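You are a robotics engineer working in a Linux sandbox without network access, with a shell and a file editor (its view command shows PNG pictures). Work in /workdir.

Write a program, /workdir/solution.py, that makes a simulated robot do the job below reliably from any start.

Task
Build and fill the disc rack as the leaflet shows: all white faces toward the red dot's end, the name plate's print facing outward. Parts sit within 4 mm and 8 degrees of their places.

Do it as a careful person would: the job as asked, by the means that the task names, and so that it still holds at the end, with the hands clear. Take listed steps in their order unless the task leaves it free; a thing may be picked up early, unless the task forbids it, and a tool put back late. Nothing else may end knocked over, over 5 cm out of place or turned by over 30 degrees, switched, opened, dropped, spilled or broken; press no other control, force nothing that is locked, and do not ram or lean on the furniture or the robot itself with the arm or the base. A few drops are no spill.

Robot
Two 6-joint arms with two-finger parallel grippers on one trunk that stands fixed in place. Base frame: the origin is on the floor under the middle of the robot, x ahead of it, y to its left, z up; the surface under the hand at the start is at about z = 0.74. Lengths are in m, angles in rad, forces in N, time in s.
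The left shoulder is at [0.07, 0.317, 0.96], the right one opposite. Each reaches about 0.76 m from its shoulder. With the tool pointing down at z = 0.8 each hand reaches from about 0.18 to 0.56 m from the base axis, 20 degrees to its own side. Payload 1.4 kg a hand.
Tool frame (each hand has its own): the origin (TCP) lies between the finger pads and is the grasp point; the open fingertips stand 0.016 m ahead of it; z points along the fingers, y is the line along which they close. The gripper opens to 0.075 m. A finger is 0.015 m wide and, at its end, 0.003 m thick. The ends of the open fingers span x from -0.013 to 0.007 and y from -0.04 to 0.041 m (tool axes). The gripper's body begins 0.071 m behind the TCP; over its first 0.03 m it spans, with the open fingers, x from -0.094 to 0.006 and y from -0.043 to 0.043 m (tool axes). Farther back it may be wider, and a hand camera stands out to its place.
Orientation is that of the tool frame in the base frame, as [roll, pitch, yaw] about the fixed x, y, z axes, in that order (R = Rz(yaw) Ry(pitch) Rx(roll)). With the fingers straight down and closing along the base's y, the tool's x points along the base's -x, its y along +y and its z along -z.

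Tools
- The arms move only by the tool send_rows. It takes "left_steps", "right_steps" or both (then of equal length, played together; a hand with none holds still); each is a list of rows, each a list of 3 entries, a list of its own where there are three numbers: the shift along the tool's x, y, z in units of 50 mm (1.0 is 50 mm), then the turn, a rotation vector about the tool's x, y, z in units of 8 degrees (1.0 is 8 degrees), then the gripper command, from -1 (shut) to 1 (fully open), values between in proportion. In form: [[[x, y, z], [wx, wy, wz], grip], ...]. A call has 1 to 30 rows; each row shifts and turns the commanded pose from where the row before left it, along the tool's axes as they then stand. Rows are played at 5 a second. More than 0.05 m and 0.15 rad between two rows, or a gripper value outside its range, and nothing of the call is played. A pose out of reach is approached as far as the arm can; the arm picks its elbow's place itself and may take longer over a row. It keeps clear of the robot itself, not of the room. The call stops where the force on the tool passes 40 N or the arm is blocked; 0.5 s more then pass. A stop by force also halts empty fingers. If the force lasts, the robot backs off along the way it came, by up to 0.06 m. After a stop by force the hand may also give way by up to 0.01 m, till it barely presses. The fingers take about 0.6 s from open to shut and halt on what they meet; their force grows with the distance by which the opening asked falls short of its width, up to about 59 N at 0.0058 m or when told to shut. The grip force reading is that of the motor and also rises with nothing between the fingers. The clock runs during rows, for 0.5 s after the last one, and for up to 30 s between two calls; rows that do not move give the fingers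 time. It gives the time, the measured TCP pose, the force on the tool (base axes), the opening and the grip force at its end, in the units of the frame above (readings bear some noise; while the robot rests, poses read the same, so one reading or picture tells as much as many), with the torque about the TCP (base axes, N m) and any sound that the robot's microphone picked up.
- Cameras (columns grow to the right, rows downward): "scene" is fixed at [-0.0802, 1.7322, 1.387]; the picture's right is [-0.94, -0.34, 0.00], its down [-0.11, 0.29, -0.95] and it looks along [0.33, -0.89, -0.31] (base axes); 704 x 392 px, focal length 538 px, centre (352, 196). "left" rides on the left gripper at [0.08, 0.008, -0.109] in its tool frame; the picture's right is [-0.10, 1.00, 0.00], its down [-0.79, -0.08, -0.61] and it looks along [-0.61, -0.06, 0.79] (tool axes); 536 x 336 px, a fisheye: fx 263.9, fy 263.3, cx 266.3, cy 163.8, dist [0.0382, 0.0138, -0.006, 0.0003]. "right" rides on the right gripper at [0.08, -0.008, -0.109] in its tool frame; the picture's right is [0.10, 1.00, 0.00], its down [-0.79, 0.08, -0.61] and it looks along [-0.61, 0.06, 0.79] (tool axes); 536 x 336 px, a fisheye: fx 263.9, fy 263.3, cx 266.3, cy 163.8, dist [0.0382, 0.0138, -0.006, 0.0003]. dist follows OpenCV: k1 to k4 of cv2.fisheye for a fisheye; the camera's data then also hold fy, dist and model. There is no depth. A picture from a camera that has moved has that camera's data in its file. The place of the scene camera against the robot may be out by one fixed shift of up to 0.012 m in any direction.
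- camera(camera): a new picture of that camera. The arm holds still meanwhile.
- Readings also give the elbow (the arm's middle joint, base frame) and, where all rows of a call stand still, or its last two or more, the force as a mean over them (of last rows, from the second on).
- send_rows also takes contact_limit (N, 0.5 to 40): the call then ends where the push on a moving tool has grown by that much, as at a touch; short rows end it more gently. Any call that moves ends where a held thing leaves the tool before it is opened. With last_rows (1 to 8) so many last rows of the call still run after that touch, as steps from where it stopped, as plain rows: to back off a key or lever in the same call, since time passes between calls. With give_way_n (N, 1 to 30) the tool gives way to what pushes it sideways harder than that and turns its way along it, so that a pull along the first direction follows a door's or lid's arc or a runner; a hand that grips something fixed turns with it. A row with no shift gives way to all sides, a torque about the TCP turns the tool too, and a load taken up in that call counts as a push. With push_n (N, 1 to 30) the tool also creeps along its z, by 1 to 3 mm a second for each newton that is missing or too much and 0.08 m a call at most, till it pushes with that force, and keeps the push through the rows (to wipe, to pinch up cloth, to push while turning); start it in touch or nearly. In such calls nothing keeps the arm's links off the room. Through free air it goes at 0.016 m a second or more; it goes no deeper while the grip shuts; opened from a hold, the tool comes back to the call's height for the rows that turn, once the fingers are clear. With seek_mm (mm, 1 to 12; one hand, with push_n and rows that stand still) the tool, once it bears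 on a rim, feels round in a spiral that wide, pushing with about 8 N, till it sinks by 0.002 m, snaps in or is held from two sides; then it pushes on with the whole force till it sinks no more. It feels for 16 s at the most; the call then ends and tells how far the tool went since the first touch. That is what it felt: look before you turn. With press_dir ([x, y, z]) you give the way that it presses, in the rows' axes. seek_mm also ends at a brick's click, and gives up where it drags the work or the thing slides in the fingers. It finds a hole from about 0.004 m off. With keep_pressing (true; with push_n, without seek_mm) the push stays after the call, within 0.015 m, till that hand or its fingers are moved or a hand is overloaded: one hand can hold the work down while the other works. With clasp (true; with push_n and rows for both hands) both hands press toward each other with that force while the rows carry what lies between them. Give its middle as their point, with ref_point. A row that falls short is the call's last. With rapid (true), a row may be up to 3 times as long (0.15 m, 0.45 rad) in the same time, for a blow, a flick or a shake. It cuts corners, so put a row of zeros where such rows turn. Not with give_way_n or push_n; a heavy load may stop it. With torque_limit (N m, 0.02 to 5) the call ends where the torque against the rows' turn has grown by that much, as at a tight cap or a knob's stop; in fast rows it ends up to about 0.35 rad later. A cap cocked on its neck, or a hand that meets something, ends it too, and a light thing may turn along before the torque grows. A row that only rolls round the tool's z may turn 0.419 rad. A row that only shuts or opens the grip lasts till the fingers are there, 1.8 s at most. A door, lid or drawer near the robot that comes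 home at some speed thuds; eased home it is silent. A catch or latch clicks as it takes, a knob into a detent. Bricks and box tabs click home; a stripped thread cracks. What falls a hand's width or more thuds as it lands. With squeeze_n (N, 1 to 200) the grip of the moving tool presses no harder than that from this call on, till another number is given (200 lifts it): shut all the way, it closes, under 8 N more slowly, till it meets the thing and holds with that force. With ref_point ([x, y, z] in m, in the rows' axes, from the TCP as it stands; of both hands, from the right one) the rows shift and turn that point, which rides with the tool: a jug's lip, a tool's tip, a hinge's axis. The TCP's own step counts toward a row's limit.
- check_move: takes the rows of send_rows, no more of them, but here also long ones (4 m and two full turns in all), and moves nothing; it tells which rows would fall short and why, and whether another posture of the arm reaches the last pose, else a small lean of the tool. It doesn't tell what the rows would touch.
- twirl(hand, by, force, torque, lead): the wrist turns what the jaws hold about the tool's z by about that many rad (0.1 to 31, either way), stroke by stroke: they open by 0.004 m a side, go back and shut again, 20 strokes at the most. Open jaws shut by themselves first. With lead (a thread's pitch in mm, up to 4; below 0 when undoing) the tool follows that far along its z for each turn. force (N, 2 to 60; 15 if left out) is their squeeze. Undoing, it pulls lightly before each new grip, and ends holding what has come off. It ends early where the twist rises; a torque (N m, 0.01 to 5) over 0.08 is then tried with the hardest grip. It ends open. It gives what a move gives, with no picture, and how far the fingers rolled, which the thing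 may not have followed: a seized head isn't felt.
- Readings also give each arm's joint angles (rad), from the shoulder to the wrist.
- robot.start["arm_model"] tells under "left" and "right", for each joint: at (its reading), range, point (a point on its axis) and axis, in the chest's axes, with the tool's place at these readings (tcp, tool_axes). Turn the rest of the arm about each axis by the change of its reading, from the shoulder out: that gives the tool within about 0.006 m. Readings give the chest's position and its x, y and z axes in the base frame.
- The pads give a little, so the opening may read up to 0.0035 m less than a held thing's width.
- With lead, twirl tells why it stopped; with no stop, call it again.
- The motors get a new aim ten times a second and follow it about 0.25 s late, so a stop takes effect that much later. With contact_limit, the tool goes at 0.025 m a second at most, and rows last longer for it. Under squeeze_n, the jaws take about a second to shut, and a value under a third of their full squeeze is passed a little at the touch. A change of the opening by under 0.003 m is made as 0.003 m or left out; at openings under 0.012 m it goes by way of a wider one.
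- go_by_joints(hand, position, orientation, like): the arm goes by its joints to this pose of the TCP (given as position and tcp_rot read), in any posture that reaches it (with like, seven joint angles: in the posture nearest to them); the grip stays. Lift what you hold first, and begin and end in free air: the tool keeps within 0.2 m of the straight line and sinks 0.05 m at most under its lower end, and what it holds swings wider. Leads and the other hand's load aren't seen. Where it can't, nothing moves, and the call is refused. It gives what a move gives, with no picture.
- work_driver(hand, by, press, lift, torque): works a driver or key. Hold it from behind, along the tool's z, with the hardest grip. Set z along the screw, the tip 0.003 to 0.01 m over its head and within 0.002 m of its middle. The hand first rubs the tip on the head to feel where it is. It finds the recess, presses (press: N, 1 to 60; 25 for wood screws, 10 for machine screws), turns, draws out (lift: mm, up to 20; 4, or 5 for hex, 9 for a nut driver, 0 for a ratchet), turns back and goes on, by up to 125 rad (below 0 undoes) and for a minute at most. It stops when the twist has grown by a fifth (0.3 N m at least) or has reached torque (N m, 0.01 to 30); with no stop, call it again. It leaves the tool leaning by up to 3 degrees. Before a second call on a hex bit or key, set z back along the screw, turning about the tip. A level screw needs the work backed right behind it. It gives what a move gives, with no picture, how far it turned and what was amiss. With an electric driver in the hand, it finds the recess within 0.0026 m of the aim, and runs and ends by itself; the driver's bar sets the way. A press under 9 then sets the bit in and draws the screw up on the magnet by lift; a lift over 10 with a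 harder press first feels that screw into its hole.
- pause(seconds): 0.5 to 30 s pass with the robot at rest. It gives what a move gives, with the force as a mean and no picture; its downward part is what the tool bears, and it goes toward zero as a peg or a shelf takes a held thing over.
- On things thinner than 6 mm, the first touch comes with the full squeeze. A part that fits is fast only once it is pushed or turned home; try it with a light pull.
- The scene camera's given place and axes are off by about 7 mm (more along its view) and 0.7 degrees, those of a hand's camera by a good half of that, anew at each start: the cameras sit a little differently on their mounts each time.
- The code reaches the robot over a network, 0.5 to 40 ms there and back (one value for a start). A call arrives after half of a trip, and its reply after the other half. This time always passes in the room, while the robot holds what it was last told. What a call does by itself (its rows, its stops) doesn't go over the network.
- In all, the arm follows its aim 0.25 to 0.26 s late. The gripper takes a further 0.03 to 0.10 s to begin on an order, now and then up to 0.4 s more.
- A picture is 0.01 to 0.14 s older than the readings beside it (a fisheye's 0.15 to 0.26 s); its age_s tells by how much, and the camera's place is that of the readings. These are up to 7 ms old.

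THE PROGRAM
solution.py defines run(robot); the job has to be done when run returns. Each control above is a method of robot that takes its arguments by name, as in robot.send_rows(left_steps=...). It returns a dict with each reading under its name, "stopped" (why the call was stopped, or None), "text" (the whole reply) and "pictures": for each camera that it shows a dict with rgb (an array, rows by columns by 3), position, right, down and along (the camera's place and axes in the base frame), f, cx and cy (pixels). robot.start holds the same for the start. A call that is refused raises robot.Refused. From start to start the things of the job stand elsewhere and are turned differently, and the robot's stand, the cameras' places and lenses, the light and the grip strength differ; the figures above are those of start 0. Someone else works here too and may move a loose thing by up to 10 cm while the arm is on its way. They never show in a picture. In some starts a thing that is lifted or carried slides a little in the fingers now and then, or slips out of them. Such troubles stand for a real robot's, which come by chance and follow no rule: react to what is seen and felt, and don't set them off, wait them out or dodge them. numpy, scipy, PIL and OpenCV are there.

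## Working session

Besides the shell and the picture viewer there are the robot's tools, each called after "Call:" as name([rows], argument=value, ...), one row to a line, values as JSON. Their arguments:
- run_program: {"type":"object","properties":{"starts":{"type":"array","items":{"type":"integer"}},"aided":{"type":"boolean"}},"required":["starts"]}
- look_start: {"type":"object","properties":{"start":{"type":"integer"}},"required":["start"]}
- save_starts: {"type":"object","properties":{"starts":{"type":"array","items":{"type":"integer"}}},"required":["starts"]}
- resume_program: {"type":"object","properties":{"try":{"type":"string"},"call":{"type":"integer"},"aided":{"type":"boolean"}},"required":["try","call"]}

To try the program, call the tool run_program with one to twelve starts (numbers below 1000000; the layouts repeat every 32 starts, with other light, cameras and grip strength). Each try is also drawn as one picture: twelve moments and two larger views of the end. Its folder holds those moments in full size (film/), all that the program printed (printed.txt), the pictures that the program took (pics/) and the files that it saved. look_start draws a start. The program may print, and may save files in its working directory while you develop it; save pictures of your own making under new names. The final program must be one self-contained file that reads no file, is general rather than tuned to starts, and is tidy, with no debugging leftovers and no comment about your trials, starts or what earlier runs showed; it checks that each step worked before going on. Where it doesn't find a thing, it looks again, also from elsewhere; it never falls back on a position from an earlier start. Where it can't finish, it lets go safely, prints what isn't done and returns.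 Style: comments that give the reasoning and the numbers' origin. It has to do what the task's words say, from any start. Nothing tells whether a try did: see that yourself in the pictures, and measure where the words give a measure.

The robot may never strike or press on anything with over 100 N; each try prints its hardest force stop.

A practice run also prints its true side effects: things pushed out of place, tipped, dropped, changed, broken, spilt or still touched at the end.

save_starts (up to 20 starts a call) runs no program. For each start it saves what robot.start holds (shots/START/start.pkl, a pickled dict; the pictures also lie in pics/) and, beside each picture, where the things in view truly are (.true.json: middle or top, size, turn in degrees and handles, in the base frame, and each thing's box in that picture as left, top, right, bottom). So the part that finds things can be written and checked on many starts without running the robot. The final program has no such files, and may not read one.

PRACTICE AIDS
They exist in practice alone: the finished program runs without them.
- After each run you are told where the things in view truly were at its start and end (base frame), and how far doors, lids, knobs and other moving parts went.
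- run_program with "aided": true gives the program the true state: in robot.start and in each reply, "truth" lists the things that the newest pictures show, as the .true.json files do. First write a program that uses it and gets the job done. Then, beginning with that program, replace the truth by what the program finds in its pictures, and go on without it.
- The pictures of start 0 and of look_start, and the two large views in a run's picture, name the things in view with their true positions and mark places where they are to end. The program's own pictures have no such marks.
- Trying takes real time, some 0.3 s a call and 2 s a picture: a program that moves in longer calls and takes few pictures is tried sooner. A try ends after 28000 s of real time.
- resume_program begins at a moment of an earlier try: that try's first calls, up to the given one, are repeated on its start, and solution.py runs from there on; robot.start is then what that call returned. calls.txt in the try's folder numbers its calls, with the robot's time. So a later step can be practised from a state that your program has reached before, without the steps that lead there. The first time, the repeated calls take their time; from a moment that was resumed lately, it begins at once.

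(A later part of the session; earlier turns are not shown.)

Call:
run_program(starts=[1], aided=true)

```text
start 1: the program ran to its end; ended at 10 s after 7 calls; force stops 0; side effects: none; picture: runs/004_start1/film.png
truly, at the start (base frame, m): rack plinth middle [0.491, 0.236, 0.761], turned -102.0 degrees; rack rail middle [0.28, 0.29, 0.764], turned -37.0 degrees; divider middle [0.4, 0.546, 0.767], turned -79.0 degrees; divider middle [0.407, 0.511, 0.767], turned -79.0 degrees; divider middle [0.414, 0.475, 0.767], turned -79.0 degrees; divider middle [0.421, 0.44, 0.767], turned -79.0 degrees; divider middle [0.465, 0.559, 0.767], turned -79.0 degrees; divider middle [0.472, 0.523, 0.767], turned -79.0 degrees; divider middle [0.479, 0.488, 0.767], turned -79.0 degrees; name plate middle [0.528, 0.516, 0.761], turned -79.0 degrees; show disc middle [0.257, -0.067, 0.745], turned -118.0 degrees; show disc middle [0.245, 0.012, 0.745], turned -105.0 degrees; show disc middle [0.597, -0.099, 0.745], turned 31.0 degrees; show disc middle [0.398, 0.021, 0.745], turned -97.0 degrees; show disc middle [0.498, -0.046, 0.745], turned -79.0 degrees; show disc middle [0.491, -0.188, 0.745], turned -24.0 degrees
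truly, at the end (base frame, m): rack plinth middle [0.491, 0.236, 0.761], turned -102.0 degrees; rack rail middle [0.28, 0.29, 0.764], turned -37.0 degrees; divider middle [0.4, 0.546, 0.767], turned -79.0 degrees; divider middle [0.407, 0.511, 0.767], turned -79.0 degrees; divider middle [0.414, 0.475, 0.767], turned -79.0 degrees; divider middle [0.421, 0.44, 0.767], turned -79.0 degrees; divider middle [0.465, 0.559, 0.767], turned -79.0 degrees; divider middle [0.472, 0.523, 0.767], turned -79.0 degrees; divider middle [0.479, 0.488, 0.767], turned -79.0 degrees; name plate middle [0.528, 0.516, 0.761], turned -79.0 degrees; show disc middle [0.257, -0.067, 0.745], turned -118.0 degrees; show disc middle [0.245, 0.012, 0.745], turned -105.0 degrees; show disc middle [0.597, -0.099, 0.745], turned 31.0 degrees; show disc middle [0.398, 0.021, 0.745], turned -97.0 degrees; show disc middle [0.498, -0.046, 0.745], turned -79.0 degrees; show disc middle [0.491, -0.188, 0.745], turned -24.0 degrees
, 0.0, 1.773, 1.258, 1.58, -0.208]
right_elbow: [0.1089, -0.3112, 1.2219]
left joints allow a turn about the tool's z of: [2.094, -2.094]
chest position: [-0.0, -0.0002, 0.96]
chest axes: [[1.0, 0.0, 0.0], [0.0, 1.0, 0.0], [0.0, 0.0, 1.0]]
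[{'name': 'rack plinth', 'centre': [0.491, 0.236, 0.761], 'size': [0.28, 0.11, 0.042], 'yaw': -102.0, 'tilt': 0, 'foot_top_z': [0.74, 0.782]}, {'name': 'rack rail', 'centre': [0.28, 0.29, 0.764], 'size': [0.236, 0.04, 0.048], 'yaw': -37.0, 'tilt': 0, 'foot_top_z': [0.74, 0.788]}, {'name': 'divider', 'centre': [0.4, 0.546, 0.767], 'size': [0.008, 0.03, 0.042], 'yaw': -79.0, 'tilt': 0, 'foot_top_z': [0.746, 0.788]}, {'name': 'divider', 'centre': [0.407, 0.511, 0.767], 'size': [0.008, 0.03, 0.042], 'yaw': -79.0, 'tilt': 0, 'foot_top_z': [0.746, 0.788]}, {'name': 'divider', 'centre': [0.414, 0.475, 0.767], 'size': [0.008, 0.03, 0.042], 'yaw': -79.0, 'tilt': 0, 'foot_top_z': [0.746, 0.788]}, {'name': 'divider', 'centre': [0.421, 0.44, 0.767], 'size': [0.008, 0.03, 0.042], 'yaw': -79.0, 'tilt': 0, 'foot_top_z': [0.746, 0.788]}, {'name': 'divider', 'centre': [0.465, 0.559, 0.767], 'size': [0.008, 0.03, 0.042], 'yaw': -79.0, 'tilt': 0, 'foot_top_z': [0.746, 0.788]}, {'name': 'divider', 'centre': [0.472, 0.523, 0.767], 'size': [0.008, 0.03, 0.042], 'yaw': -79.0, 'tilt': 0, 'foot_top_z': [0.746, 0.788]}, {'name': 'divider', 'centre': [0.479, 0.488, 0.767], 'size': [0.008, 0.03, 0.042], 'yaw': -79.0, 'tilt': 0, 'foot_top_z': [0.746, 0.788]}, {'name': 'name plate', 'centre': [0.528, 0.516, 0.761], 'size': [0.08, 0.004, 0.03], 'yaw': -79.0, 'tilt': 0, 'foot_top_z': [0.746, 0.776]}, {'name': 'show disc', 'centre': [0.257, -0.067, 0.745], 'size': [0.044, 0.044, 0.01], 'yaw': -118.0, 'tilt': 0, 'foot_top_z': [0.74, 0.75]}, {'name': 'show disc', 'centre': [0.245, 0.012, 0.745], 'size': [0.044, 0.044, 0.01], 'yaw': -105.0, 'tilt': 180, 'foot_top_z': [0.74, 0.75]}, {'name': 'show disc', 'centre': [0.597, -0.099, 0.745], 'size': [0.044, 0.044, 0.01], 'yaw': 31.0, 'tilt': 0, 'foot_top_z': [0.74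, 0.75]}, {'name': 'show disc', 'centre': [0.398, 0.021, 0.745], 'size': [0.044, 0.044, 0.01], 'yaw': -97.0, 'tilt': 180, 'foot_top_z': [0.74, 0.75]}, {'name': 'show disc', 'centre': [0.498, -0.046, 0.745], 'size': [0.044, 0.044, 0.01], 'yaw': -79.0, 'tilt': 180, 'foot_top_z': [0.74, 0.75]}, {'name': 'show disc', 'centre': [0.491, -0.188, 0.745], 'size': [0.044, 0.044, 0.01], 'yaw': -24.0, 'tilt': 0, 'foot_top_z': [0.74, 0.75]}]
cpu 0.1353013515472412
```

```bash
cd /workdir; ls -R runs/004_start1 | head -40; cat runs/004_start1/calls.txt | cut -c1-200; grep -v "^right_\|^chest\|^\[{" runs/004_start1/printed.txt | cut -c1-600
```

```text
runs/004_start1:
calls.txt
film
film.png
pics
printed.txt
solution.py

runs/004_start1/film:
00_0s.png
01_0s.png
02_0s.png
03_10s.png
04_10s.png
05_10s.png
06_10s.png
07_10s.png
08_10s.png
09_10s.png
10_10s.png
11_10s.png

runs/004_start1/pics:
000_left.json
000_left.png
000_right.json
000_right.png
000_scene.json
000_scene.png
002_left.json
002_left.png
008_left.json
008_left.png
1 2.1 s send_rows
2 2.1 s camera
3 3.1 s pause
4 3.1 s check_move
5 4.0 s go_by_joints
6 10.5 s send_rows
7 10.5 s camera
/workdir/runs/004_start1 2 3.13.15 (main, Aug  5 2026, 12:25:43) [GCC 15.3.0] ['Refused', 'start']
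1.2470872402191162 ['stopped', 'text', 'time_s', 'left_position', 'left_tcp_rot', 'left_force', 'left_ft_torque', 'left_opening', 'left_grip_force', 'left_joint angles', 'left_elbow', 'right_position', 'right_tcp_rot', 'right_force', 'right_ft_torque', 'right_opening', 'right_grip_force', 'right_joint angles', 'right_elbow', "left joints allow a turn about the tool's z of", 'chest position', 'chest axes', 'truth', 'pictures'] <class 'dict'>
time_s: 2.1
left_position: [0.3775, 0.3724, 0.9622]
left_tcp_rot: [3.138, 0.005, -3.142]
left_force: [-5.6, -0.9, -1.8]
left_ft_torque: [-0.06, -0.06, -0.03]
left_opening: 0.0751
left_grip_force: 0.1
left_joint angles: [-0.197, 0.368, 0.0, 1.456, 1.312, 1.573, -0.197]
left_elbow: [0.173, 0.323, 1.206]
left joints allow a turn about the tool's z of: [1.92, -2.269]
0.8596336841583252 ['stopped', 'text', 'taken', 'truth', 'pictures']
taken
0.40531206130981445 ['stopped', 'text', 'time_s', 'left_position', 'left_tcp_rot', 'left_force', 'left_mean force', 'left_ft_torque', 'left_opening', 'left_grip_force', 'left_joint angles', 'left_elbow', 'right_position', 'right_tcp_rot', 'right_force', 'right_mean force', 'right_ft_torque', 'right_opening', 'right_grip_force', 'right_joint angles', 'right_elbow', 'chest position', 'chest axes', 'truth', 'pictures']
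time_s: 3.1
left_position: [0.3779, 0.3719, 0.9623]
left_tcp_rot: [3.138, 0.007, -3.142]
left_force: [-2.0, -0.1, -0.8]
left_mean force: [-2.01, -0.41, -0.79]
left_ft_torque: [-0.02, -0.04, -0.03]
left_opening: 0.0751
left_grip_force: 0.1
left_joint angles: [-0.195, 0.368, 0.0, 1.456, 1.311, 1.573, -0.197]
left_elbow: [0.1731, 0.3221, 1.2061]
0.10043120384216309 ['stopped', 'text', 'left hand would fall short', 'truth', 'pictures']
left hand would fall short: row 2, 3, 4, 5, 6, 7, 8 (row 2: joint 4 at its end (1 is at the shoulder); short by 0.017 m and 0.0 rad; no clear posture reaches the last pose from here)
0.4151918888092041 ['stopped', 'text', 'time_s', 'left_position', 'left_tcp_rot', 'left_force', 'left_ft_torque', 'left_opening', 'left_grip_force', 'left_joint angles', 'left_elbow', 'right_position', 'right_tcp_rot', 'right_force', 'right_ft_torque', 'right_opening', 'right_grip_force', 'right_joint angles', 'right_elbow', 'chest position', 'chest axes', 'truth', 'pictures']
time_s: 4.0
left_position: [0.4005, 0.3007, 0.9213]
left_tcp_rot: [-3.14, -0.002, 3.138]
left_force: [-1.5, 0.2, 2.4]
left_ft_torque: [-0.01, 0.04, -0.04]
left_opening: 0.0751
left_grip_force: 0.0
left_joint angles: [-0.002, 0.45, 0.0, 1.504, 1.189, 1.569, -0.005]
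left_elbow: [0.1951, 0.2999, 1.198]
3.1971144676208496
time_s: 10.5
left_position: [0.4, 0.2999, 0.9208]
left_tcp_rot: [-3.14, -0.003, 3.136]
left_force: [-0.5, 0.0, 2.3]
left_mean force: [-0.2, -0.03, 1.5]
left_ft_torque: [0.03, 0.01, -0.03]
left_opening: 0.0751
left_grip_force: 0.0
left_joint angles: [0.0, 0.45, 0.0, 1.506, 1.189, 1.569, -0.005]
left_elbow: [0.1951, 0.2999, 1.198]
left joints allow a turn about the tool's z of: [2.094, -2.094]
cpu 0.1353013515472412
```

```bash
cd /workdir; python3 -c "
import pickle,numpy as np
np.set_printoptions(precision=4,suppress=True)
for s in (0,1,5,18):
  d=pickle.load(open(f'shots/{s}/start.pkl','rb'))
  for h in ('left','right'):
    m=d['arm_model'][h]; P=np.array(m['point']); A=np.array(m['axis']); q=np.array(m['at']); R=np.array(m['tool_axes']).T; t=np.array(m['tcp'])
    x=np.linalg.lstsq(np.c_[A[5],-A[6]],P[6]-P[5],rcond=None)[0]; W=P[5]+x[0]*A[5]
    r=(P[1]-P[0])*[1,1,0]; off=np.linalg.norm(r); r/=off
    ang=lambda v: np.arctan2(v@r,v[2])
    print(s,h,'off',round(off,4),'L',np.linalg.norm(P[3]-P[1]).round(4),np.linalg.norm(P[4]-P[3]).round(4),np.linalg.norm(W-P[4]).round(4),'tcp',R.T@(t-W), 'ax6',R.T@A[6],'az',np.arctan2(r[1],r[0]).round(4),q[0],'a',np.array([ang(P[3]-P[1])-q[1],ang(P[4]-P[3])-q[1]-q[3],(ang(W-P[4])-q[1]-q[3]-q[4]+np.pi)%(2*np.pi)-np.pi]), (W-P[4])@A[5])
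    c=d['pictures'][h]
    from scipy.spatial.transform import Rotation as Ro
    Rt=Ro.from_euler('xyz',d[h+'_tcp_rot']).as_matrix()
    print('    cam',Rt.T@(c['position']-d[h+'_position']),Rt.T@c['right'],Rt.T@c['along'],c['f'],c['fy'],c['cx'],c['cy'],c['dist'],c['rgb'].shape)
"
```

```text
0 left off 0.0199 L 0.264 0.2522 0.074 tcp [0.044  0.     0.1663] ax6 [ 0.      0.     -1.0001] az 1.0398 -1.04004 a [ 0.0002 -0.24    0.    ] -1.6183415528619092e-05
    cam [ 0.0803  0.0072 -0.1101] [-0.0973  0.9953 -0.0012] [-0.6088 -0.0586  0.7912] 263.9 263.3 266.3 163.8 [ 0.0382  0.0138 -0.006   0.0003] (336, 536, 3)
0 right off 0.02 L 0.264 0.2523 0.074 tcp [0.044  0.     0.1664] ax6 [-0.  0.  1.] az 0.9093 0.90757 a [-0.0003 -0.2401  0.0002] 2.1077768191853765e-05
    cam [ 0.08   -0.0084 -0.1096] [ 0.0981  0.9952 -0.0013] [-0.6094  0.0613  0.7904] 263.9 263.3 266.3 163.8 [ 0.0382  0.0138 -0.006   0.0003] (336, 536, 3)
1 left off 0.0201 L 0.264 0.2522 0.074 tcp [0.0441 0.     0.1663] ax6 [ 0.     -0.     -0.9999] az 0.9662 -0.96709 a [-0.0002 -0.2405 -0.0007] 4.746024905082863e-05
    cam [ 0.0795  0.0082 -0.1099] [-0.0976  0.9952 -0.0006] [-0.6102 -0.0595  0.79  ] 263.9 263.3 266.3 163.8 [ 0.0382  0.0138 -0.006   0.0003] (336, 536, 3)
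1 right off 0.0199 L 0.264 0.2523 0.074 tcp [ 0.0439 -0.0001  0.1663] ax6 [ 0.     -0.      1.0001] az -0.2121 -0.2145 a [ 0.0002 -0.2403  0.0008] 4.3681403496057256e-05
    cam [ 0.0799 -0.0076 -0.1095] [ 0.099   0.9951 -0.0012] [-0.6086  0.0614  0.7911] 263.9 263.3 266.3 163.8 [ 0.0382  0.0138 -0.006   0.0003] (336, 536, 3)
5 left off 0.02 L 0.264 0.2523 0.074 tcp [ 0.0441 -0.0001  0.1663] ax6 [ 0.     -0.     -1.0001] az 0.9453 -0.94841 a [ 0.0001 -0.2402 -0.0004] 2.832008088108488e-05
    cam [ 0.0801  0.0071 -0.1101] [-0.0965  0.9953  0.0005] [-0.6115 -0.0598  0.789 ] 263.9 263.3 266.3 163.8 [ 0.0382  0.0138 -0.006   0.0003] (336, 536, 3)
5 right off 0.02 L 0.264 0.2522 0.0739 tcp [ 0.044  -0.      0.1663] ax6 [-0.     -0.      1.0001] az -0.2317 -0.23544 a [-0.0001 -0.2399  0.0003] 1.4048675182136326e-05
    cam [ 0.0798 -0.008  -0.1097] [0.0988 0.9951 0.    ] [-0.61    0.0607  0.7902] 263.9 263.3 266.3 163.8 [ 0.0382  0.0138 -0.006   0.0003] (336, 536, 3)
18 left off 0.02 L 0.264 0.2523 0.0739 tcp [0.0439 0.     0.1664] ax6 [ 0.0001  0.     -1.0001] az 0.495 -0.4969 a [ 0.0001 -0.2399  0.0012] -8.843062880981449e-05
    cam [ 0.0798  0.0071 -0.11  ] [-0.0955  0.9954 -0.0018] [-0.6087 -0.057   0.7914] 263.9 263.3 266.3 163.8 [ 0.0382  0.0138 -0.006   0.0003] (336, 536, 3)
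18 right off 0.02 L 0.264 0.2523 0.074 tcp [0.044  0.     0.1663] ax6 [-0. -0.  1.] az 0.1857 0.18535 a [-0.0001 -0.2401 -0.0001] -1.3009449792974712e-05
    cam [ 0.0795 -0.008  -0.1093] [ 0.0976  0.9952 -0.0014] [-0.6084  0.0608  0.7914] 263.9 263.3 266.3 163.8 [ 0.0382  0.0138 -0.006   0.0003] (336, 536, 3)
```

```bash
mkdir -p /workdir/dev; cd /workdir; cat > dev/base.py <<'E'
import time, os, sys, pickle
import numpy as np, cv2
from scipy.spatial.transform import Rotation as Ro, Slerp
np.set_printoptions(precision=4,suppress=True,linewidth=170)
D=np.pi/180
def pose(R=None,p=(0,0,0)):
    T=np.eye(4)
    if R is not None: T[:3,:3]=R
    T[:3,3]=p; return T
def shift(x=0,y=0,z=0): return pose(None,(x,y,z))
def rot(v): return cv2.Rodrigues(np.asarray(v,float))[0]
def rx(a): return pose(rot([a,0,0]))
def ry(a): return pose(rot([0,a,0]))
def rz(a): return pose(rot([0,0,a]))
def inv(T): return pose(T[:3,:3].T,-T[:3,:3].T@T[:3,3])
def rotvec(R): return Ro.from_matrix(R[:3,:3]).as_rotvec()
def vec(T): return np.r_[T[:3,3],rotvec(T)]
def unvec(v): return pose(rot(v[3:]),v[:3])
def app(T,P): return np.asarray(P)@T[:3,:3].T+T[:3,3]
SG={'left':-1,'right':1}
LO=np.array([-2.58,-1.535,0.035,-1.535,-1.535,-2.059]);HI=np.array([2.58,2.059,3.054,1.535,1.535,2.059])
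def canon(h,q):
    s=SG[h]; return np.array([s*q[0],q[1],q[3],q[4],s*(q[5]-np.pi/2),s*q[6]])
def frames(h,q):
    T1=shift(.06,-.3*SG[h],.96)@rz(q[0]);T2=T1@shift(.02)@ry(q[1]);T3=T2@shift(z=.264)@ry(q[2]-.24)
    T4=T3@shift(z=.2523)@ry(q[3]+.24);T5=T4@shift(z=.074)@rx(q[4]);T6=T5@rz(q[5])
    return [T1,T2,T3,T4,T5,T6,T6@shift(.044,0,.1663)]
def fk(h,q): return frames(h,q)[-1]
def ik(h,T,margin=0.03):
    W=app(T,[-.044,0,-.1663])-[.06,-.3*SG[h],.96]
    az=np.arctan2(W[1],W[0]); R=rot([0,0,-az])@T[:3,:3]
    pitch=np.arctan2(R[0,2],R[2,2])%(2*np.pi); side=-np.arcsin(np.clip(R[1,2],-1,1)); roll=np.arctan2(R[1,0],R[1,1])
    r=np.hypot(W[0],W[1])-.02-.074*np.sin(pitch); z=W[2]-.074*np.cos(pitch)
    c=(r*r+z*z-.264**2-.2523**2)/(2*.264*.2523)
    if abs(c)>0.97: return None
    e=np.arccos(c); sh=np.arctan2(r,z)-np.arctan2(.2523*np.sin(e),.264+.2523*c)
    q=np.array([az,sh,e+.24,pitch-sh-e-.24,side,roll])
    return q if np.all(q>LO+margin) and np.all(q<HI-margin) else None
DOWN=np.diag([-1.,1,-1,1])
def tool(p,yaw=0,pitch=0,lean=0):
    # pitch>0: fingers point forward (along the yawed x), camera side goes down
    return shift(*p)@rz(yaw)@rx(lean)@ry(-pitch)@DOWN
def read(r,h): return pose(Ro.from_euler('xyz',r[h+'_tcp_rot']).as_matrix(),r[h+'_position'])
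def campose(c): 
    R=np.c_[c['right'],c['down'],c['along']]; u,_,v=np.linalg.svd(R); return pose(u@v,c['position'])
class Bot:
    def __init__(s,robot):
        s.r=robot; s.last=robot.start; s.cmd={h:read(robot.start,h) for h in SG}; s.g={h:1. for h in SG}; s.log=[]
    def T(s,h): return read(s.last,h)
    def q(s,h): return canon(h,s.last[h+'_joint angles'])
    def play(s,h,poses,g=None,**k):
        if g is not None: s.g[h]=g
        for i in range(0,len(poses),30):
            rows=[]
            for T in poses[i:i+30]:
                d=inv(s.cmd[h])@T; rows.append([(d[:3,3]/.05).tolist(),(rotvec(d)/(8*D)).tolist(),s.g[h]]); s.cmd[h]=T
            s.last=s.r.send_rows(**{h+'_steps':rows},**k)
            if s.last['stopped']: print('STOP',s.last['stopped']); s.cmd[h]=s.T(h); break
        return s.last
    def line(s,h,T,step=.03,g=None,still=0,**k):
        A=s.cmd[h]; w=rotvec(inv(A)@T); d=T[:3,3]-A[:3,3]
        n=int(max(1,np.ceil(np.linalg.norm(d)/step),np.ceil(np.linalg.norm(w)/.14)))
        return s.play(h,[pose(A[:3,:3]@rot(w*t),A[:3,3]+d*t) for t in np.arange(1,n+1)/n]+[T]*still,g,**k)
    def snap(s,cam,tag=''):
        r=s.r.camera(camera=cam); c=dict(r['pictures'][cam])
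        s.log.append(dict(tag=tag,cam=cam,pic=c,truth=r.get('truth'),read={k:v for k,v in s.last.items() if k not in('pictures','text')}))
        return c
    def save(s): pickle.dump(s.log,open('log.pkl','wb'))
    def err(s,h):
        T=s.T(h);C=s.cmd[h]; return np.r_[(T[:3,3]-C[:3,3])*1e3,rotvec(T[:3,:3]@C[:3,:3].T)/D].round(2)
def thing(truth,name): return [shift(t['centre'][0],t['centre'][1],.74)@rz(t['yaw']*D) for t in truth if t['name']==name]
E
cat > solution.py <<'E'
import sys; sys.path.insert(0,'/workdir/dev')
from base import *
def run(robot):
    b=Bot(robot); h='left'; tr=robot.start['truth']
    print(vec(inv(fk(h,b.q(h)))@b.T(h)), ik(h,b.T(h))-b.q(h), ik('right',b.T('right'))-b.q('right'))
    def go(T,tag,h='left',**k):
        if ik(h,T) is None: print('no ik',tag); return
        b.line(h,T,**k); print(tag,b.last['time_s'],b.err(h),b.last[h+'_force'],b.last[h+'_opening']); b.snap(h,tag)
    P=thing(tr,'rack plinth')[0]; R=thing(tr,'rack rail')[0]
    go(tool([.40,.25,.95]),'hi')
    go(tool(app(P,[0,0,.12]),-12*D),'p12')
    go(tool(app(P,[0,0,.06]),-12*D),'p6')
    go(tool(app(P,[0,-0.04,.04]),-12*D),'pslot')
    go(tool(app(P,[0,0,.07]),-12*D),'p7')
    go(tool(app(P,[-.1,0.02,.05]),-12*D,20*D),'ppeg')
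    go(tool(app(P,[0,0,.10]),-12*D,35*D),'ptilt')
    go(tool(app(P,[0,0,.10]),78*D,0*D),'pside')
    go(tool(app(P,[-0.05,-0.04,.045]),78*D,0*D),'pside2')
    go(tool(app(P,[0,0,.10]),78*D,-35*D),'pside3')
    go(tool(app(P,[0,0,.12]),-12*D),'p12b')
    go(tool(app(R,[0,0.04,.12]),53*D),'r12')
    go(tool(app(R,[0,0.06,.04]),53*D),'r4')
    go(tool(app(R,[0,0.06,.08]),53*D),'r8')
    go(tool(app(R,[0,0.0,.08]),53*D,40*D),'rtilt')
    go(tool(app(R,[0.07,0.0,.075]),-37*D,0*D),'ralong')
    go(tool(app(R,[-0.03,0.0,.075]),-37*D,20*D),'ralong2')
    go(tool([.42,.5,.90],11*D),'h12')
    go(tool([.47,.5,.82],11*D),'h8')
    go(tool([.47,.5,.82],11*D,30*D),'htilt')
    go(tool([.47,.55,.82],101*D),'hside')
    go(tool([.30,.55,.82],40*D),'free')
    for g in (0.5,0.17,-0.2,-0.6,-0.8,-1):
        go(b.cmd[h],'g%.2f'%g,g=g,still=3)
    b.snap('scene')
    for d in [(.0005,0,0)]*5+[(-.0005,0,0)]*5+[(0,.0005,0)]*5+[(0,-.001,0)]*4+[(0,0,.001)]*4+[(0,0,-.001)]*4+[(0,0,0)]*4:
        b.line(h,shift(*d)@b.cmd[h]); print(d,b.last['time_s'],b.err(h),b.last[h+'_force'])
    b.save()
E
```

```text
(no output)
```

Call:
run_program(starts=[1], aided=true)

```text
start 1: the program ran to its end; ended at 71 s after 88 calls; force stops 0; side effects: none; picture: runs/005_start1/film.png
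truly, at the start (base frame, m): rack plinth middle [0.491, 0.236, 0.761], turned -102.0 degrees; rack rail middle [0.28, 0.29, 0.764], turned -37.0 degrees; divider middle [0.4, 0.546, 0.767], turned -79.0 degrees; divider middle [0.407, 0.511, 0.767], turned -79.0 degrees; divider middle [0.414, 0.475, 0.767], turned -79.0 degrees; divider middle [0.421, 0.44, 0.767], turned -79.0 degrees; divider middle [0.465, 0.559, 0.767], turned -79.0 degrees; divider middle [0.472, 0.523, 0.767], turned -79.0 degrees; divider middle [0.479, 0.488, 0.767], turned -79.0 degrees; name plate middle [0.528, 0.516, 0.761], turned -79.0 degrees; show disc middle [0.257, -0.067, 0.745], turned -118.0 degrees; show disc middle [0.245, 0.012, 0.745], turned -105.0 degrees; show disc middle [0.597, -0.099, 0.745], turned 31.0 degrees; show disc middle [0.398, 0.021, 0.745], turned -97.0 degrees; show disc middle [0.498, -0.046, 0.745], turned -79.0 degrees; show disc middle [0.491, -0.188, 0.745], turned -24.0 degrees
truly, at the end (base frame, m): rack plinth middle [0.5, 0.252, 0.761], turned -102.0 degrees; rack rail middle [0.28, 0.29, 0.764], turned -37.0 degrees; divider middle [0.4, 0.546, 0.767], turned -79.0 degrees; divider middle [0.407, 0.511, 0.767], turned -79.0 degrees; divider middle [0.414, 0.475, 0.767], turned -79.0 degrees; divider middle [0.421, 0.44, 0.767], turned -79.0 degrees; divider middle [0.465, 0.559, 0.767], turned -79.0 degrees; divider middle [0.472, 0.523, 0.767], turned -79.0 degrees; divider middle [0.479, 0.488, 0.767], turned -79.0 degrees; name plate middle [0.528, 0.516, 0.761], turned -79.0 degrees; show disc middle [0.257, -0.067, 0.745], turned -118.0 degrees; show disc middle [0.245, 0.012, 0.745], turned -105.0 degrees; show disc middle [0.597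, -0.099, 0.745], turned 31.0 degrees; show disc middle [0.398, 0.021, 0.745], turned -97.0 degrees; show disc middle [0.498, -0.046, 0.745], turned -79.0 degrees; show disc middle [0.491, -0.188, 0.745], turned -24.0 degrees
23  0.2 ] [3.7, 2.8, -2.1] 0.015
g-0.80 47.1 [-1.7  -0.5  -0.5  -0.08  0.15  0.08] [2.0, 1.6, -1.4] 0.0082
g-1.00 48.6 [-1.   -0.3   0.1   0.    0.23  0.08] [-1.4, -1.9, -1.2] 0.0
(0.0005, 0, 0) 49.3 [-0.5   0.3   0.6  -0.    0.15 -0.03] [-3.3, -1.9, 1.1]
(0.0005, 0, 0) 50.0 [-0.9   0.4   0.6  -0.    0.15 -0.03] [-3.4, -2.6, -0.1]
(0.0005, 0, 0) 50.7 [-0.7   0.5   0.5  -0.    0.15 -0.03] [-3.0, -3.7, 0.1]
(0.0005, 0, 0) 51.5 [-1.    0.4   0.5   0.07  0.06 -0.03] [-2.5, -3.5, 0.0]
(0.0005, 0, 0) 52.2 [-0.4   0.8   0.7   0.07  0.06 -0.03] [-5.0, -3.0, 0.2]
(-0.0005, 0, 0) 52.9 [ 0.2   0.8   0.7   0.07  0.06 -0.03] [-3.4, -2.5, 0.4]
(-0.0005, 0, 0) 53.6 [ 0.7   0.8   0.7   0.07  0.06 -0.03] [-3.4, -1.4, 0.3]
(-0.0005, 0, 0) 54.3 [ 0.7   0.4   0.3  -0.    0.15 -0.03] [-0.5, 1.6, 1.6]
(-0.0005, 0, 0) 55.0 [ 0.7   0.7   0.3  -0.    0.15  0.08] [0.6, 1.3, 0.3]
(-0.0005, 0, 0) 55.7 [ 1.2   0.7   0.3  -0.    0.15  0.08] [1.6, 1.1, 0.0]
(0, 0.0005, 0) 56.4 [ 0.4   0.2   0.2  -0.    0.15  0.2 ] [1.6, 2.6, 0.9]
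(0, 0.0005, 0) 57.1 [ 0.4  -0.3   0.2  -0.    0.15  0.2 ] [1.0, 1.5, 0.0]
(0, 0.0005, 0) 57.9 [ 0.4  -0.7   0.2  -0.    0.15  0.2 ] [-1.5, -0.8, -0.4]
(0, 0.0005, 0) 58.6 [ 0.4   0.2  -0.2  -0.    0.15  0.31] [-3.1, -3.6, 0.2]
(0, 0.0005, 0) 59.3 [ 0.4  -0.3  -0.1  -0.    0.15  0.31] [-3.5, -2.9, 0.9]
(0, -0.001, 0) 60.0 [ 0.1   0.4  -0.1  -0.    0.15  0.31] [1.9, 1.5, 0.4]
(0, -0.001, 0) 60.7 [ 0.4  -0.5  -0.7  -0.11  0.28  0.08] [3.3, 3.1, -1.0]
(0, -0.001, 0) 61.4 [ 0.5   0.   -0.5  -0.16  0.24  0.08] [2.4, 4.3, -1.0]
(0, -0.001, 0) 62.1 [-1.1  -0.9  -0.7  -0.21  0.2   0.03] [3.1, 4.7, -1.2]
(0, 0, 0.001) 62.8 [-1.   -0.9  -1.7  -0.21  0.2   0.03] [-1.8, -1.6, -2.2]
(0, 0, 0.001) 63.5 [-1.1  -0.4  -1.7  -0.17  0.16  0.08] [3.2, 1.5, -1.9]
(0, 0, 0.001) 64.3 [-0.5  -0.4  -1.6  -0.02 -0.02  0.03] [3.2, 4.3, -1.9]
(0, 0, 0.001) 65.0 [ 0.3   0.8  -1.6  -0.03 -0.02  0.08] [0.5, -1.2, -2.2]
(0, 0, -0.001) 65.7 [ 0.3   0.6  -1.   -0.03 -0.02  0.08] [2.2, 2.3, 0.8]
(0, 0, -0.001) 66.4 [ 0.2   0.6   0.1  -0.03 -0.02  0.08] [1.4, 1.9, 0.2]
(0, 0, -0.001) 67.1 [-0.7  -0.1   0.1  -0.1   0.07  0.08] [-1.5, -1.7, 0.1]
(0, 0, -0.001) 67.8 [-0.5   0.2   1.   -0.1   0.07  0.08] [-0.7, -1.4, 1.3]
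(0, 0, 0) 68.5 [-0.5   0.2   0.9  -0.1   0.07  0.08] [-1.8, -0.5, 1.6]
(0, 0, 0) 69.2 [-0.5   0.2   0.9  -0.1   0.07  0.08] [-1.8, -1.6, 0.3]
(0, 0, 0) 70.0 [-0.5   0.2   0.9  -0.1   0.07  0.08] [-1.4, -0.6, 0.7]
(0, 0, 0) 70.7 [-0.5   0.2   0.9  -0.1   0.07  0.08] [-1.2, -1.4, 0.3]
```

```bash
cd /workdir; head -32 runs/005_start1/printed.txt; cat > dev/mont.py <<'E'
import sys,pickle,cv2,numpy as np
# mont.py run scale cols tags...
L=pickle.load(open(sys.argv[1]+'/log.pkl','rb')); s=float(sys.argv[2]); n=int(sys.argv[3]); tags=sys.argv[4:]
ims=[]
for i,e in enumerate(L):
    if 'pic' in e and (not tags or e['tag'] in tags or str(i) in tags):
        im=cv2.resize(e['pic']['rgb'][:,:,::-1],(int(536*s),int(336*s)),interpolation=cv2.INTER_CUBIC).copy()
        cv2.putText(im,f"{i} {e['tag']}",(5,int(336*s)-8),0,.6,(0,255,0),2); ims.append(im)
while len(ims)%n: ims.append(ims[0]*0)
cv2.imwrite('/workdir/v/m.png',np.vstack([np.hstack(ims[i:i+n]) for i in range(0,len(ims),n)]))
E
python3 dev/mont.py runs/005_start1 .9 4 0 1 2 3 4 5 6 7 8 9 10 11 12 13 14 15 16 17 18 19
```

```text
[ 0.0002 -0.0003  0.      0.0006  0.001  -0.0015] [-0.0002 -0.      0.0003  0.0008 -0.0005 -0.0017] [ 0.0004 -0.001   0.0007 -0.001  -0.0002  0.001 ]
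hi 3.1 [-0.2  -1.5  -0.4  -0.26 -0.11 -0.21] [-6.4, 1.2, -1.6] 0.0751
p12 4.9 [-2.    0.7   0.3  -0.06 -0.11  0.28] [-9.8, 1.4, -1.4] 0.0751
p6 5.8 [ 1.   -0.8   3.3  -0.09  0.02  0.22] [2.0, 0.1, 1.4] 0.0751
pslot 6.7 [ 8.13 -2.82  3.3  -0.41 -1.85  0.39] [7.0, -1.6, 9.0] 0.0751
p7 7.6 [-0.5   0.    0.1  -0.11 -0.09  0.22] [-8.3, 1.4, -0.7] 0.0751
ppeg 8.9 [ -7.45 -16.16   4.1   -4.38   1.69  -0.05] [3.0, -5.4, 8.2] 0.0745
ptilt 10.3 [-2.3  -1.3  -0.8  -0.12  0.25 -0.41] [5.7, -0.4, -1.2] 0.0751
pside 13.2 [ 0.7   0.2   1.    0.21 -0.37 -0.62] [-7.8, 0.9, 0.7] 0.0751
pside2 14.3 [-0.97 -0.02 -0.7   0.3   0.03 -0.16] [2.8, 0.2, -0.3] 0.0751
pside3 16.0 [ 0.6  -0.3  -0.2   0.54 -0.19  0.07] [-9.3, -2.3, 1.4] 0.0751
p12b 18.9 [-0.7  -0.4   0.   -0.48  0.1   0.33] [10.2, -1.1, -0.2] 0.0751
r12 21.3 [-0.87 -1.15 -0.7   0.15  0.   -0.31] [4.8, 0.7, -0.5] 0.0751
r4 22.4 [ 1.29 -0.22  2.2   0.17 -0.25  0.09] [0.0, -0.6, 3.3] 0.0751
r8 23.3 [ 1.19 -0.82 -0.4   0.24 -0.15  0.03] [0.0, 0.0, -3.2] 0.0751
rtilt 24.8 [ 0.2  -0.8  -0.8  -0.24  0.55 -0.24] [3.6, -1.8, -0.5] 0.0751
ralong 27.9 [ 0.8   0.13  1.1   0.06 -0.26  0.41] [-4.9, 0.4, 0.4] 0.0751
ralong2 29.3 [-0.14  0.05  0.    0.41  0.49  0.25] [2.7, 0.2, -0.3] 0.0751
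h12 31.6 [-0.4  -1.3   1.5  -0.33 -0.3  -0.2 ] [-6.7, -4.0, -0.5] 0.0751
h8 32.9 [ 0.4  -1.7   0.6  -0.6  -0.11 -0.19] [-8.4, -3.3, 0.0] 0.0751
htilt 34.2 [-0.7  -0.3  -1.3   0.01  0.39  0.14] [6.3, 2.0, -2.1] 0.0751
hside 37.3 [ 0.1   1.4   0.7   0.07 -0.08 -0.18] [-8.2, -5.5, 0.2] 0.0751
free 39.5 [-1.2  -0.7  -1.2  -0.3   0.5  -0.03] [3.2, 3.1, -0.5] 0.0751
g0.50 41.0 [-1.4  -1.   -0.8  -0.36  0.37  0.08] [3.1, 2.4, -1.2] 0.0561
g0.17 42.5 [-1.9  -0.2  -0.5  -0.24  0.32  0.2 ] [3.0, 3.3, -2.1] 0.0439
g-0.20 44.0 [-2.   -0.4  -0.5  -0.17  0.23  0.2 ] [1.9, 2.9, -0.4] 0.0299
g-0.60 45.5 [-2.2  -0.6  -0.2  -0.17  0.23  0.2 ] [3.7, 2.8, -2.1] 0.015
g-0.80 47.1 [-1.7  -0.5  -0.5  -0.08  0.15  0.08] [2.0, 1.6, -1.4] 0.0082
g-1.00 48.6 [-1.   -0.3   0.1   0.    0.23  0.08] [-1.4, -1.9, -1.2] 0.0
(0.0005, 0, 0) 49.3 [-0.5   0.3   0.6  -0.    0.15 -0.03] [-3.3, -1.9, 1.1]
(0.0005, 0, 0) 50.0 [-0.9   0.4   0.6  -0.    0.15 -0.03] [-3.4, -2.6, -0.1]
(0.0005, 0, 0) 50.7 [-0.7   0.5   0.5  -0.    0.15 -0.03] [-3.0, -3.7, 0.1]
```

View /workdir/v/m.png

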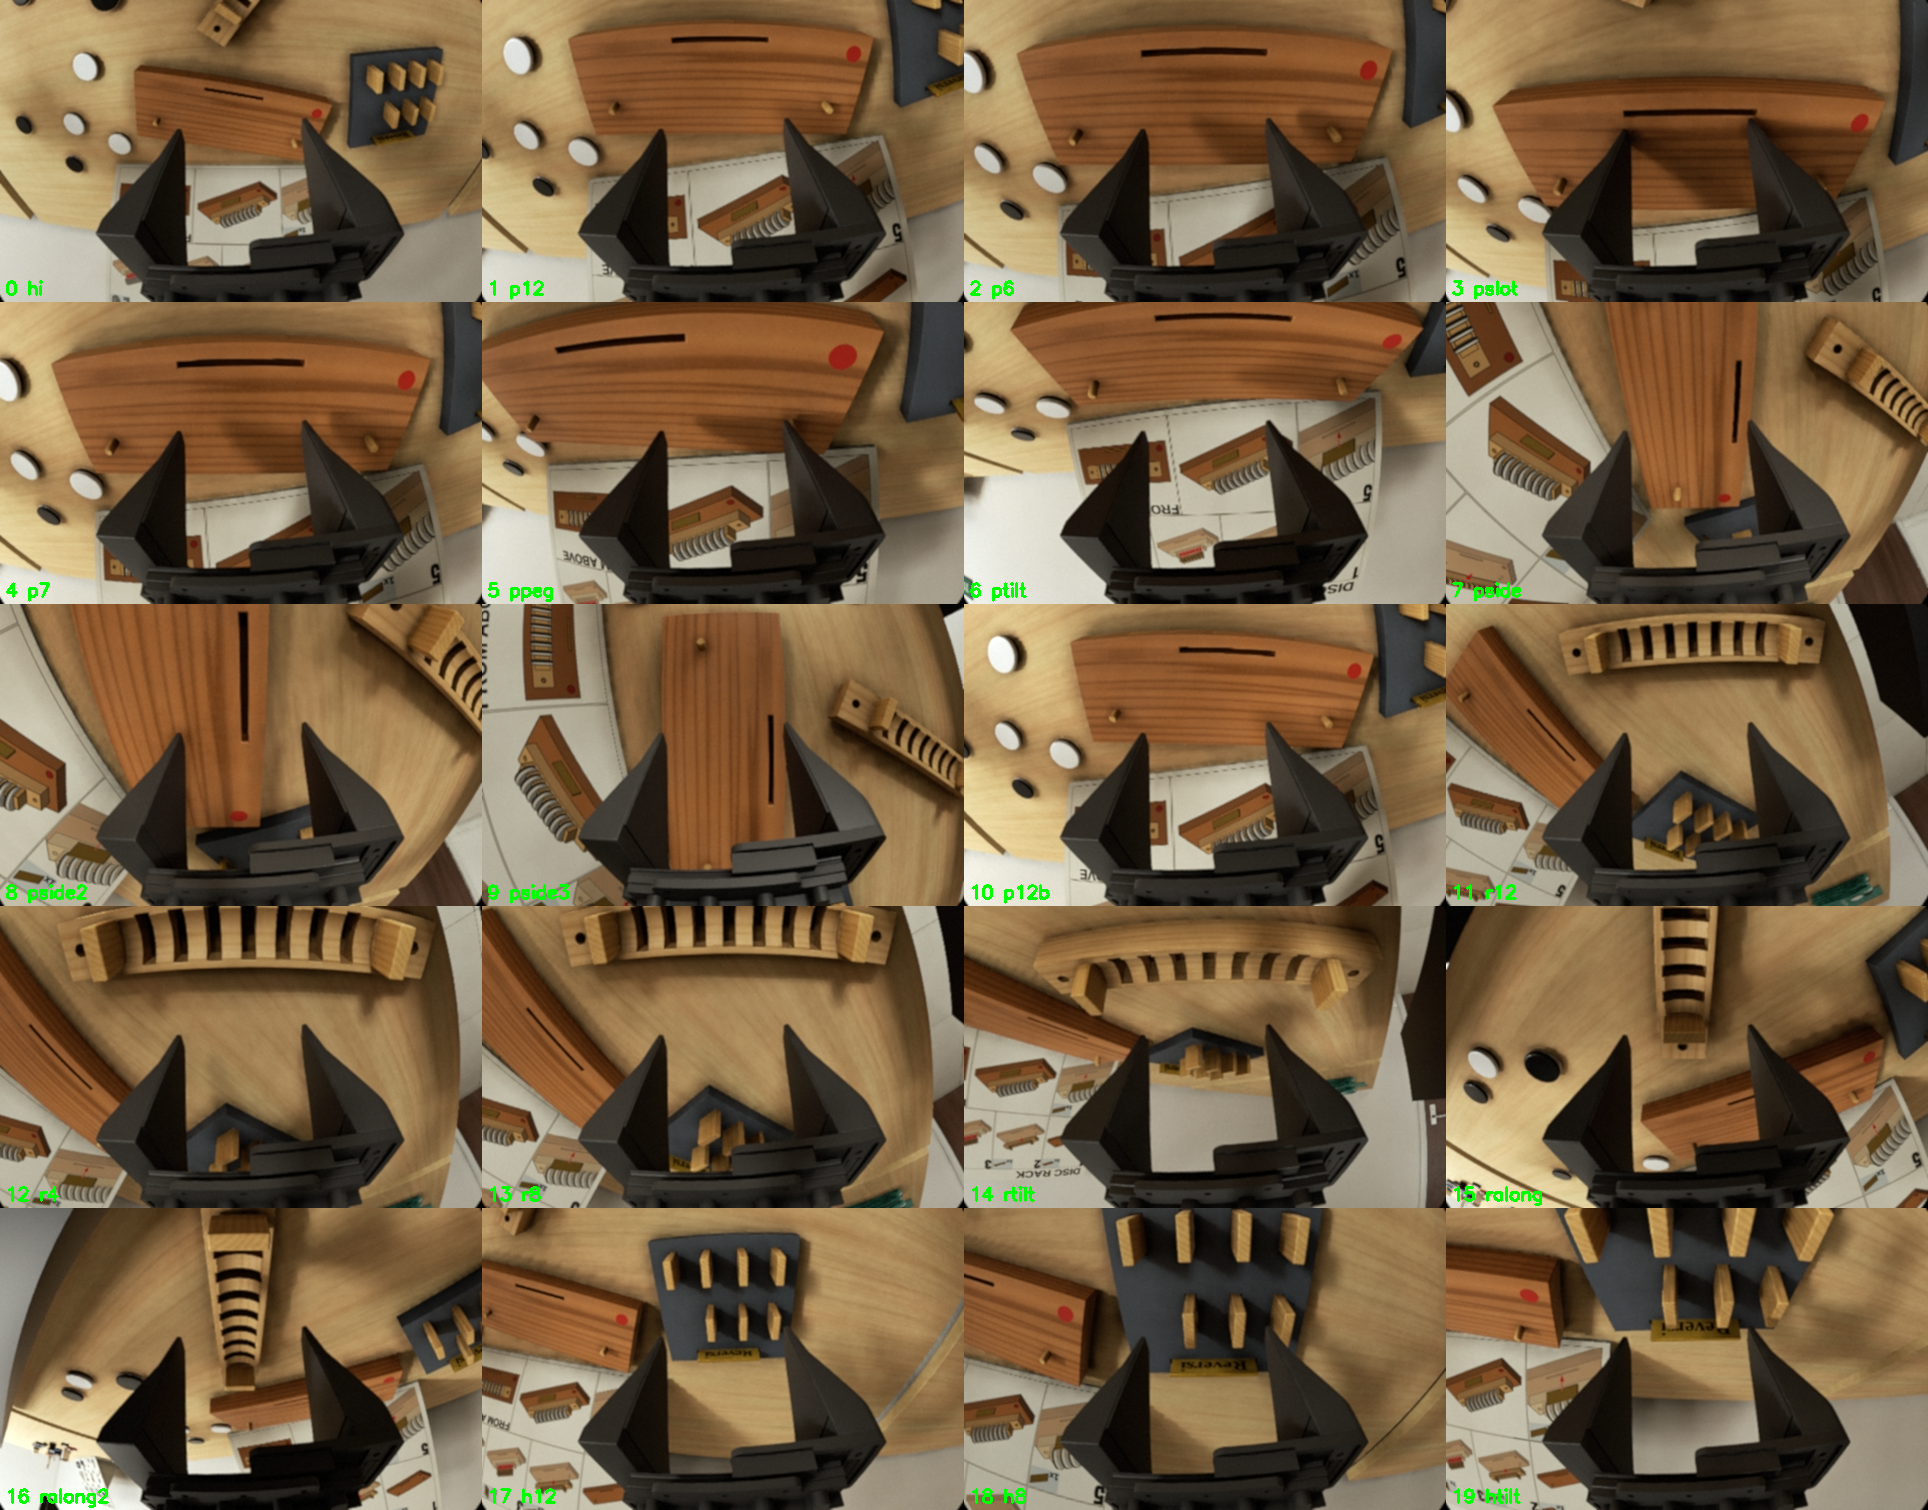

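```bash
cd /workdir; python3 -c "
import pickle,cv2,numpy as np
L=pickle.load(open('runs/005_start1/log.pkl','rb'))
def c(i,x0,y0,x1,y1,s): return cv2.resize(L[i]['pic']['rgb'][y0:y1,x0:x1,::-1],None,fx=s,fy=s,interpolation=cv2.INTER_CUBIC)
a=c(12,50,0,500,100,4);b=c(14,50,10,500,140,4);d=np.hstack([c(15,190,0,340,210,4),c(16,190,0,340,210,4),c(18,190,0,340,210,4)])
cv2.imwrite('v/a.png',np.vstack([a,b,d]))
"; python3 dev/mont.py runs/005_start1 1.2 3 20 21 23 25 26 27 28
```

```text
(no output)
```

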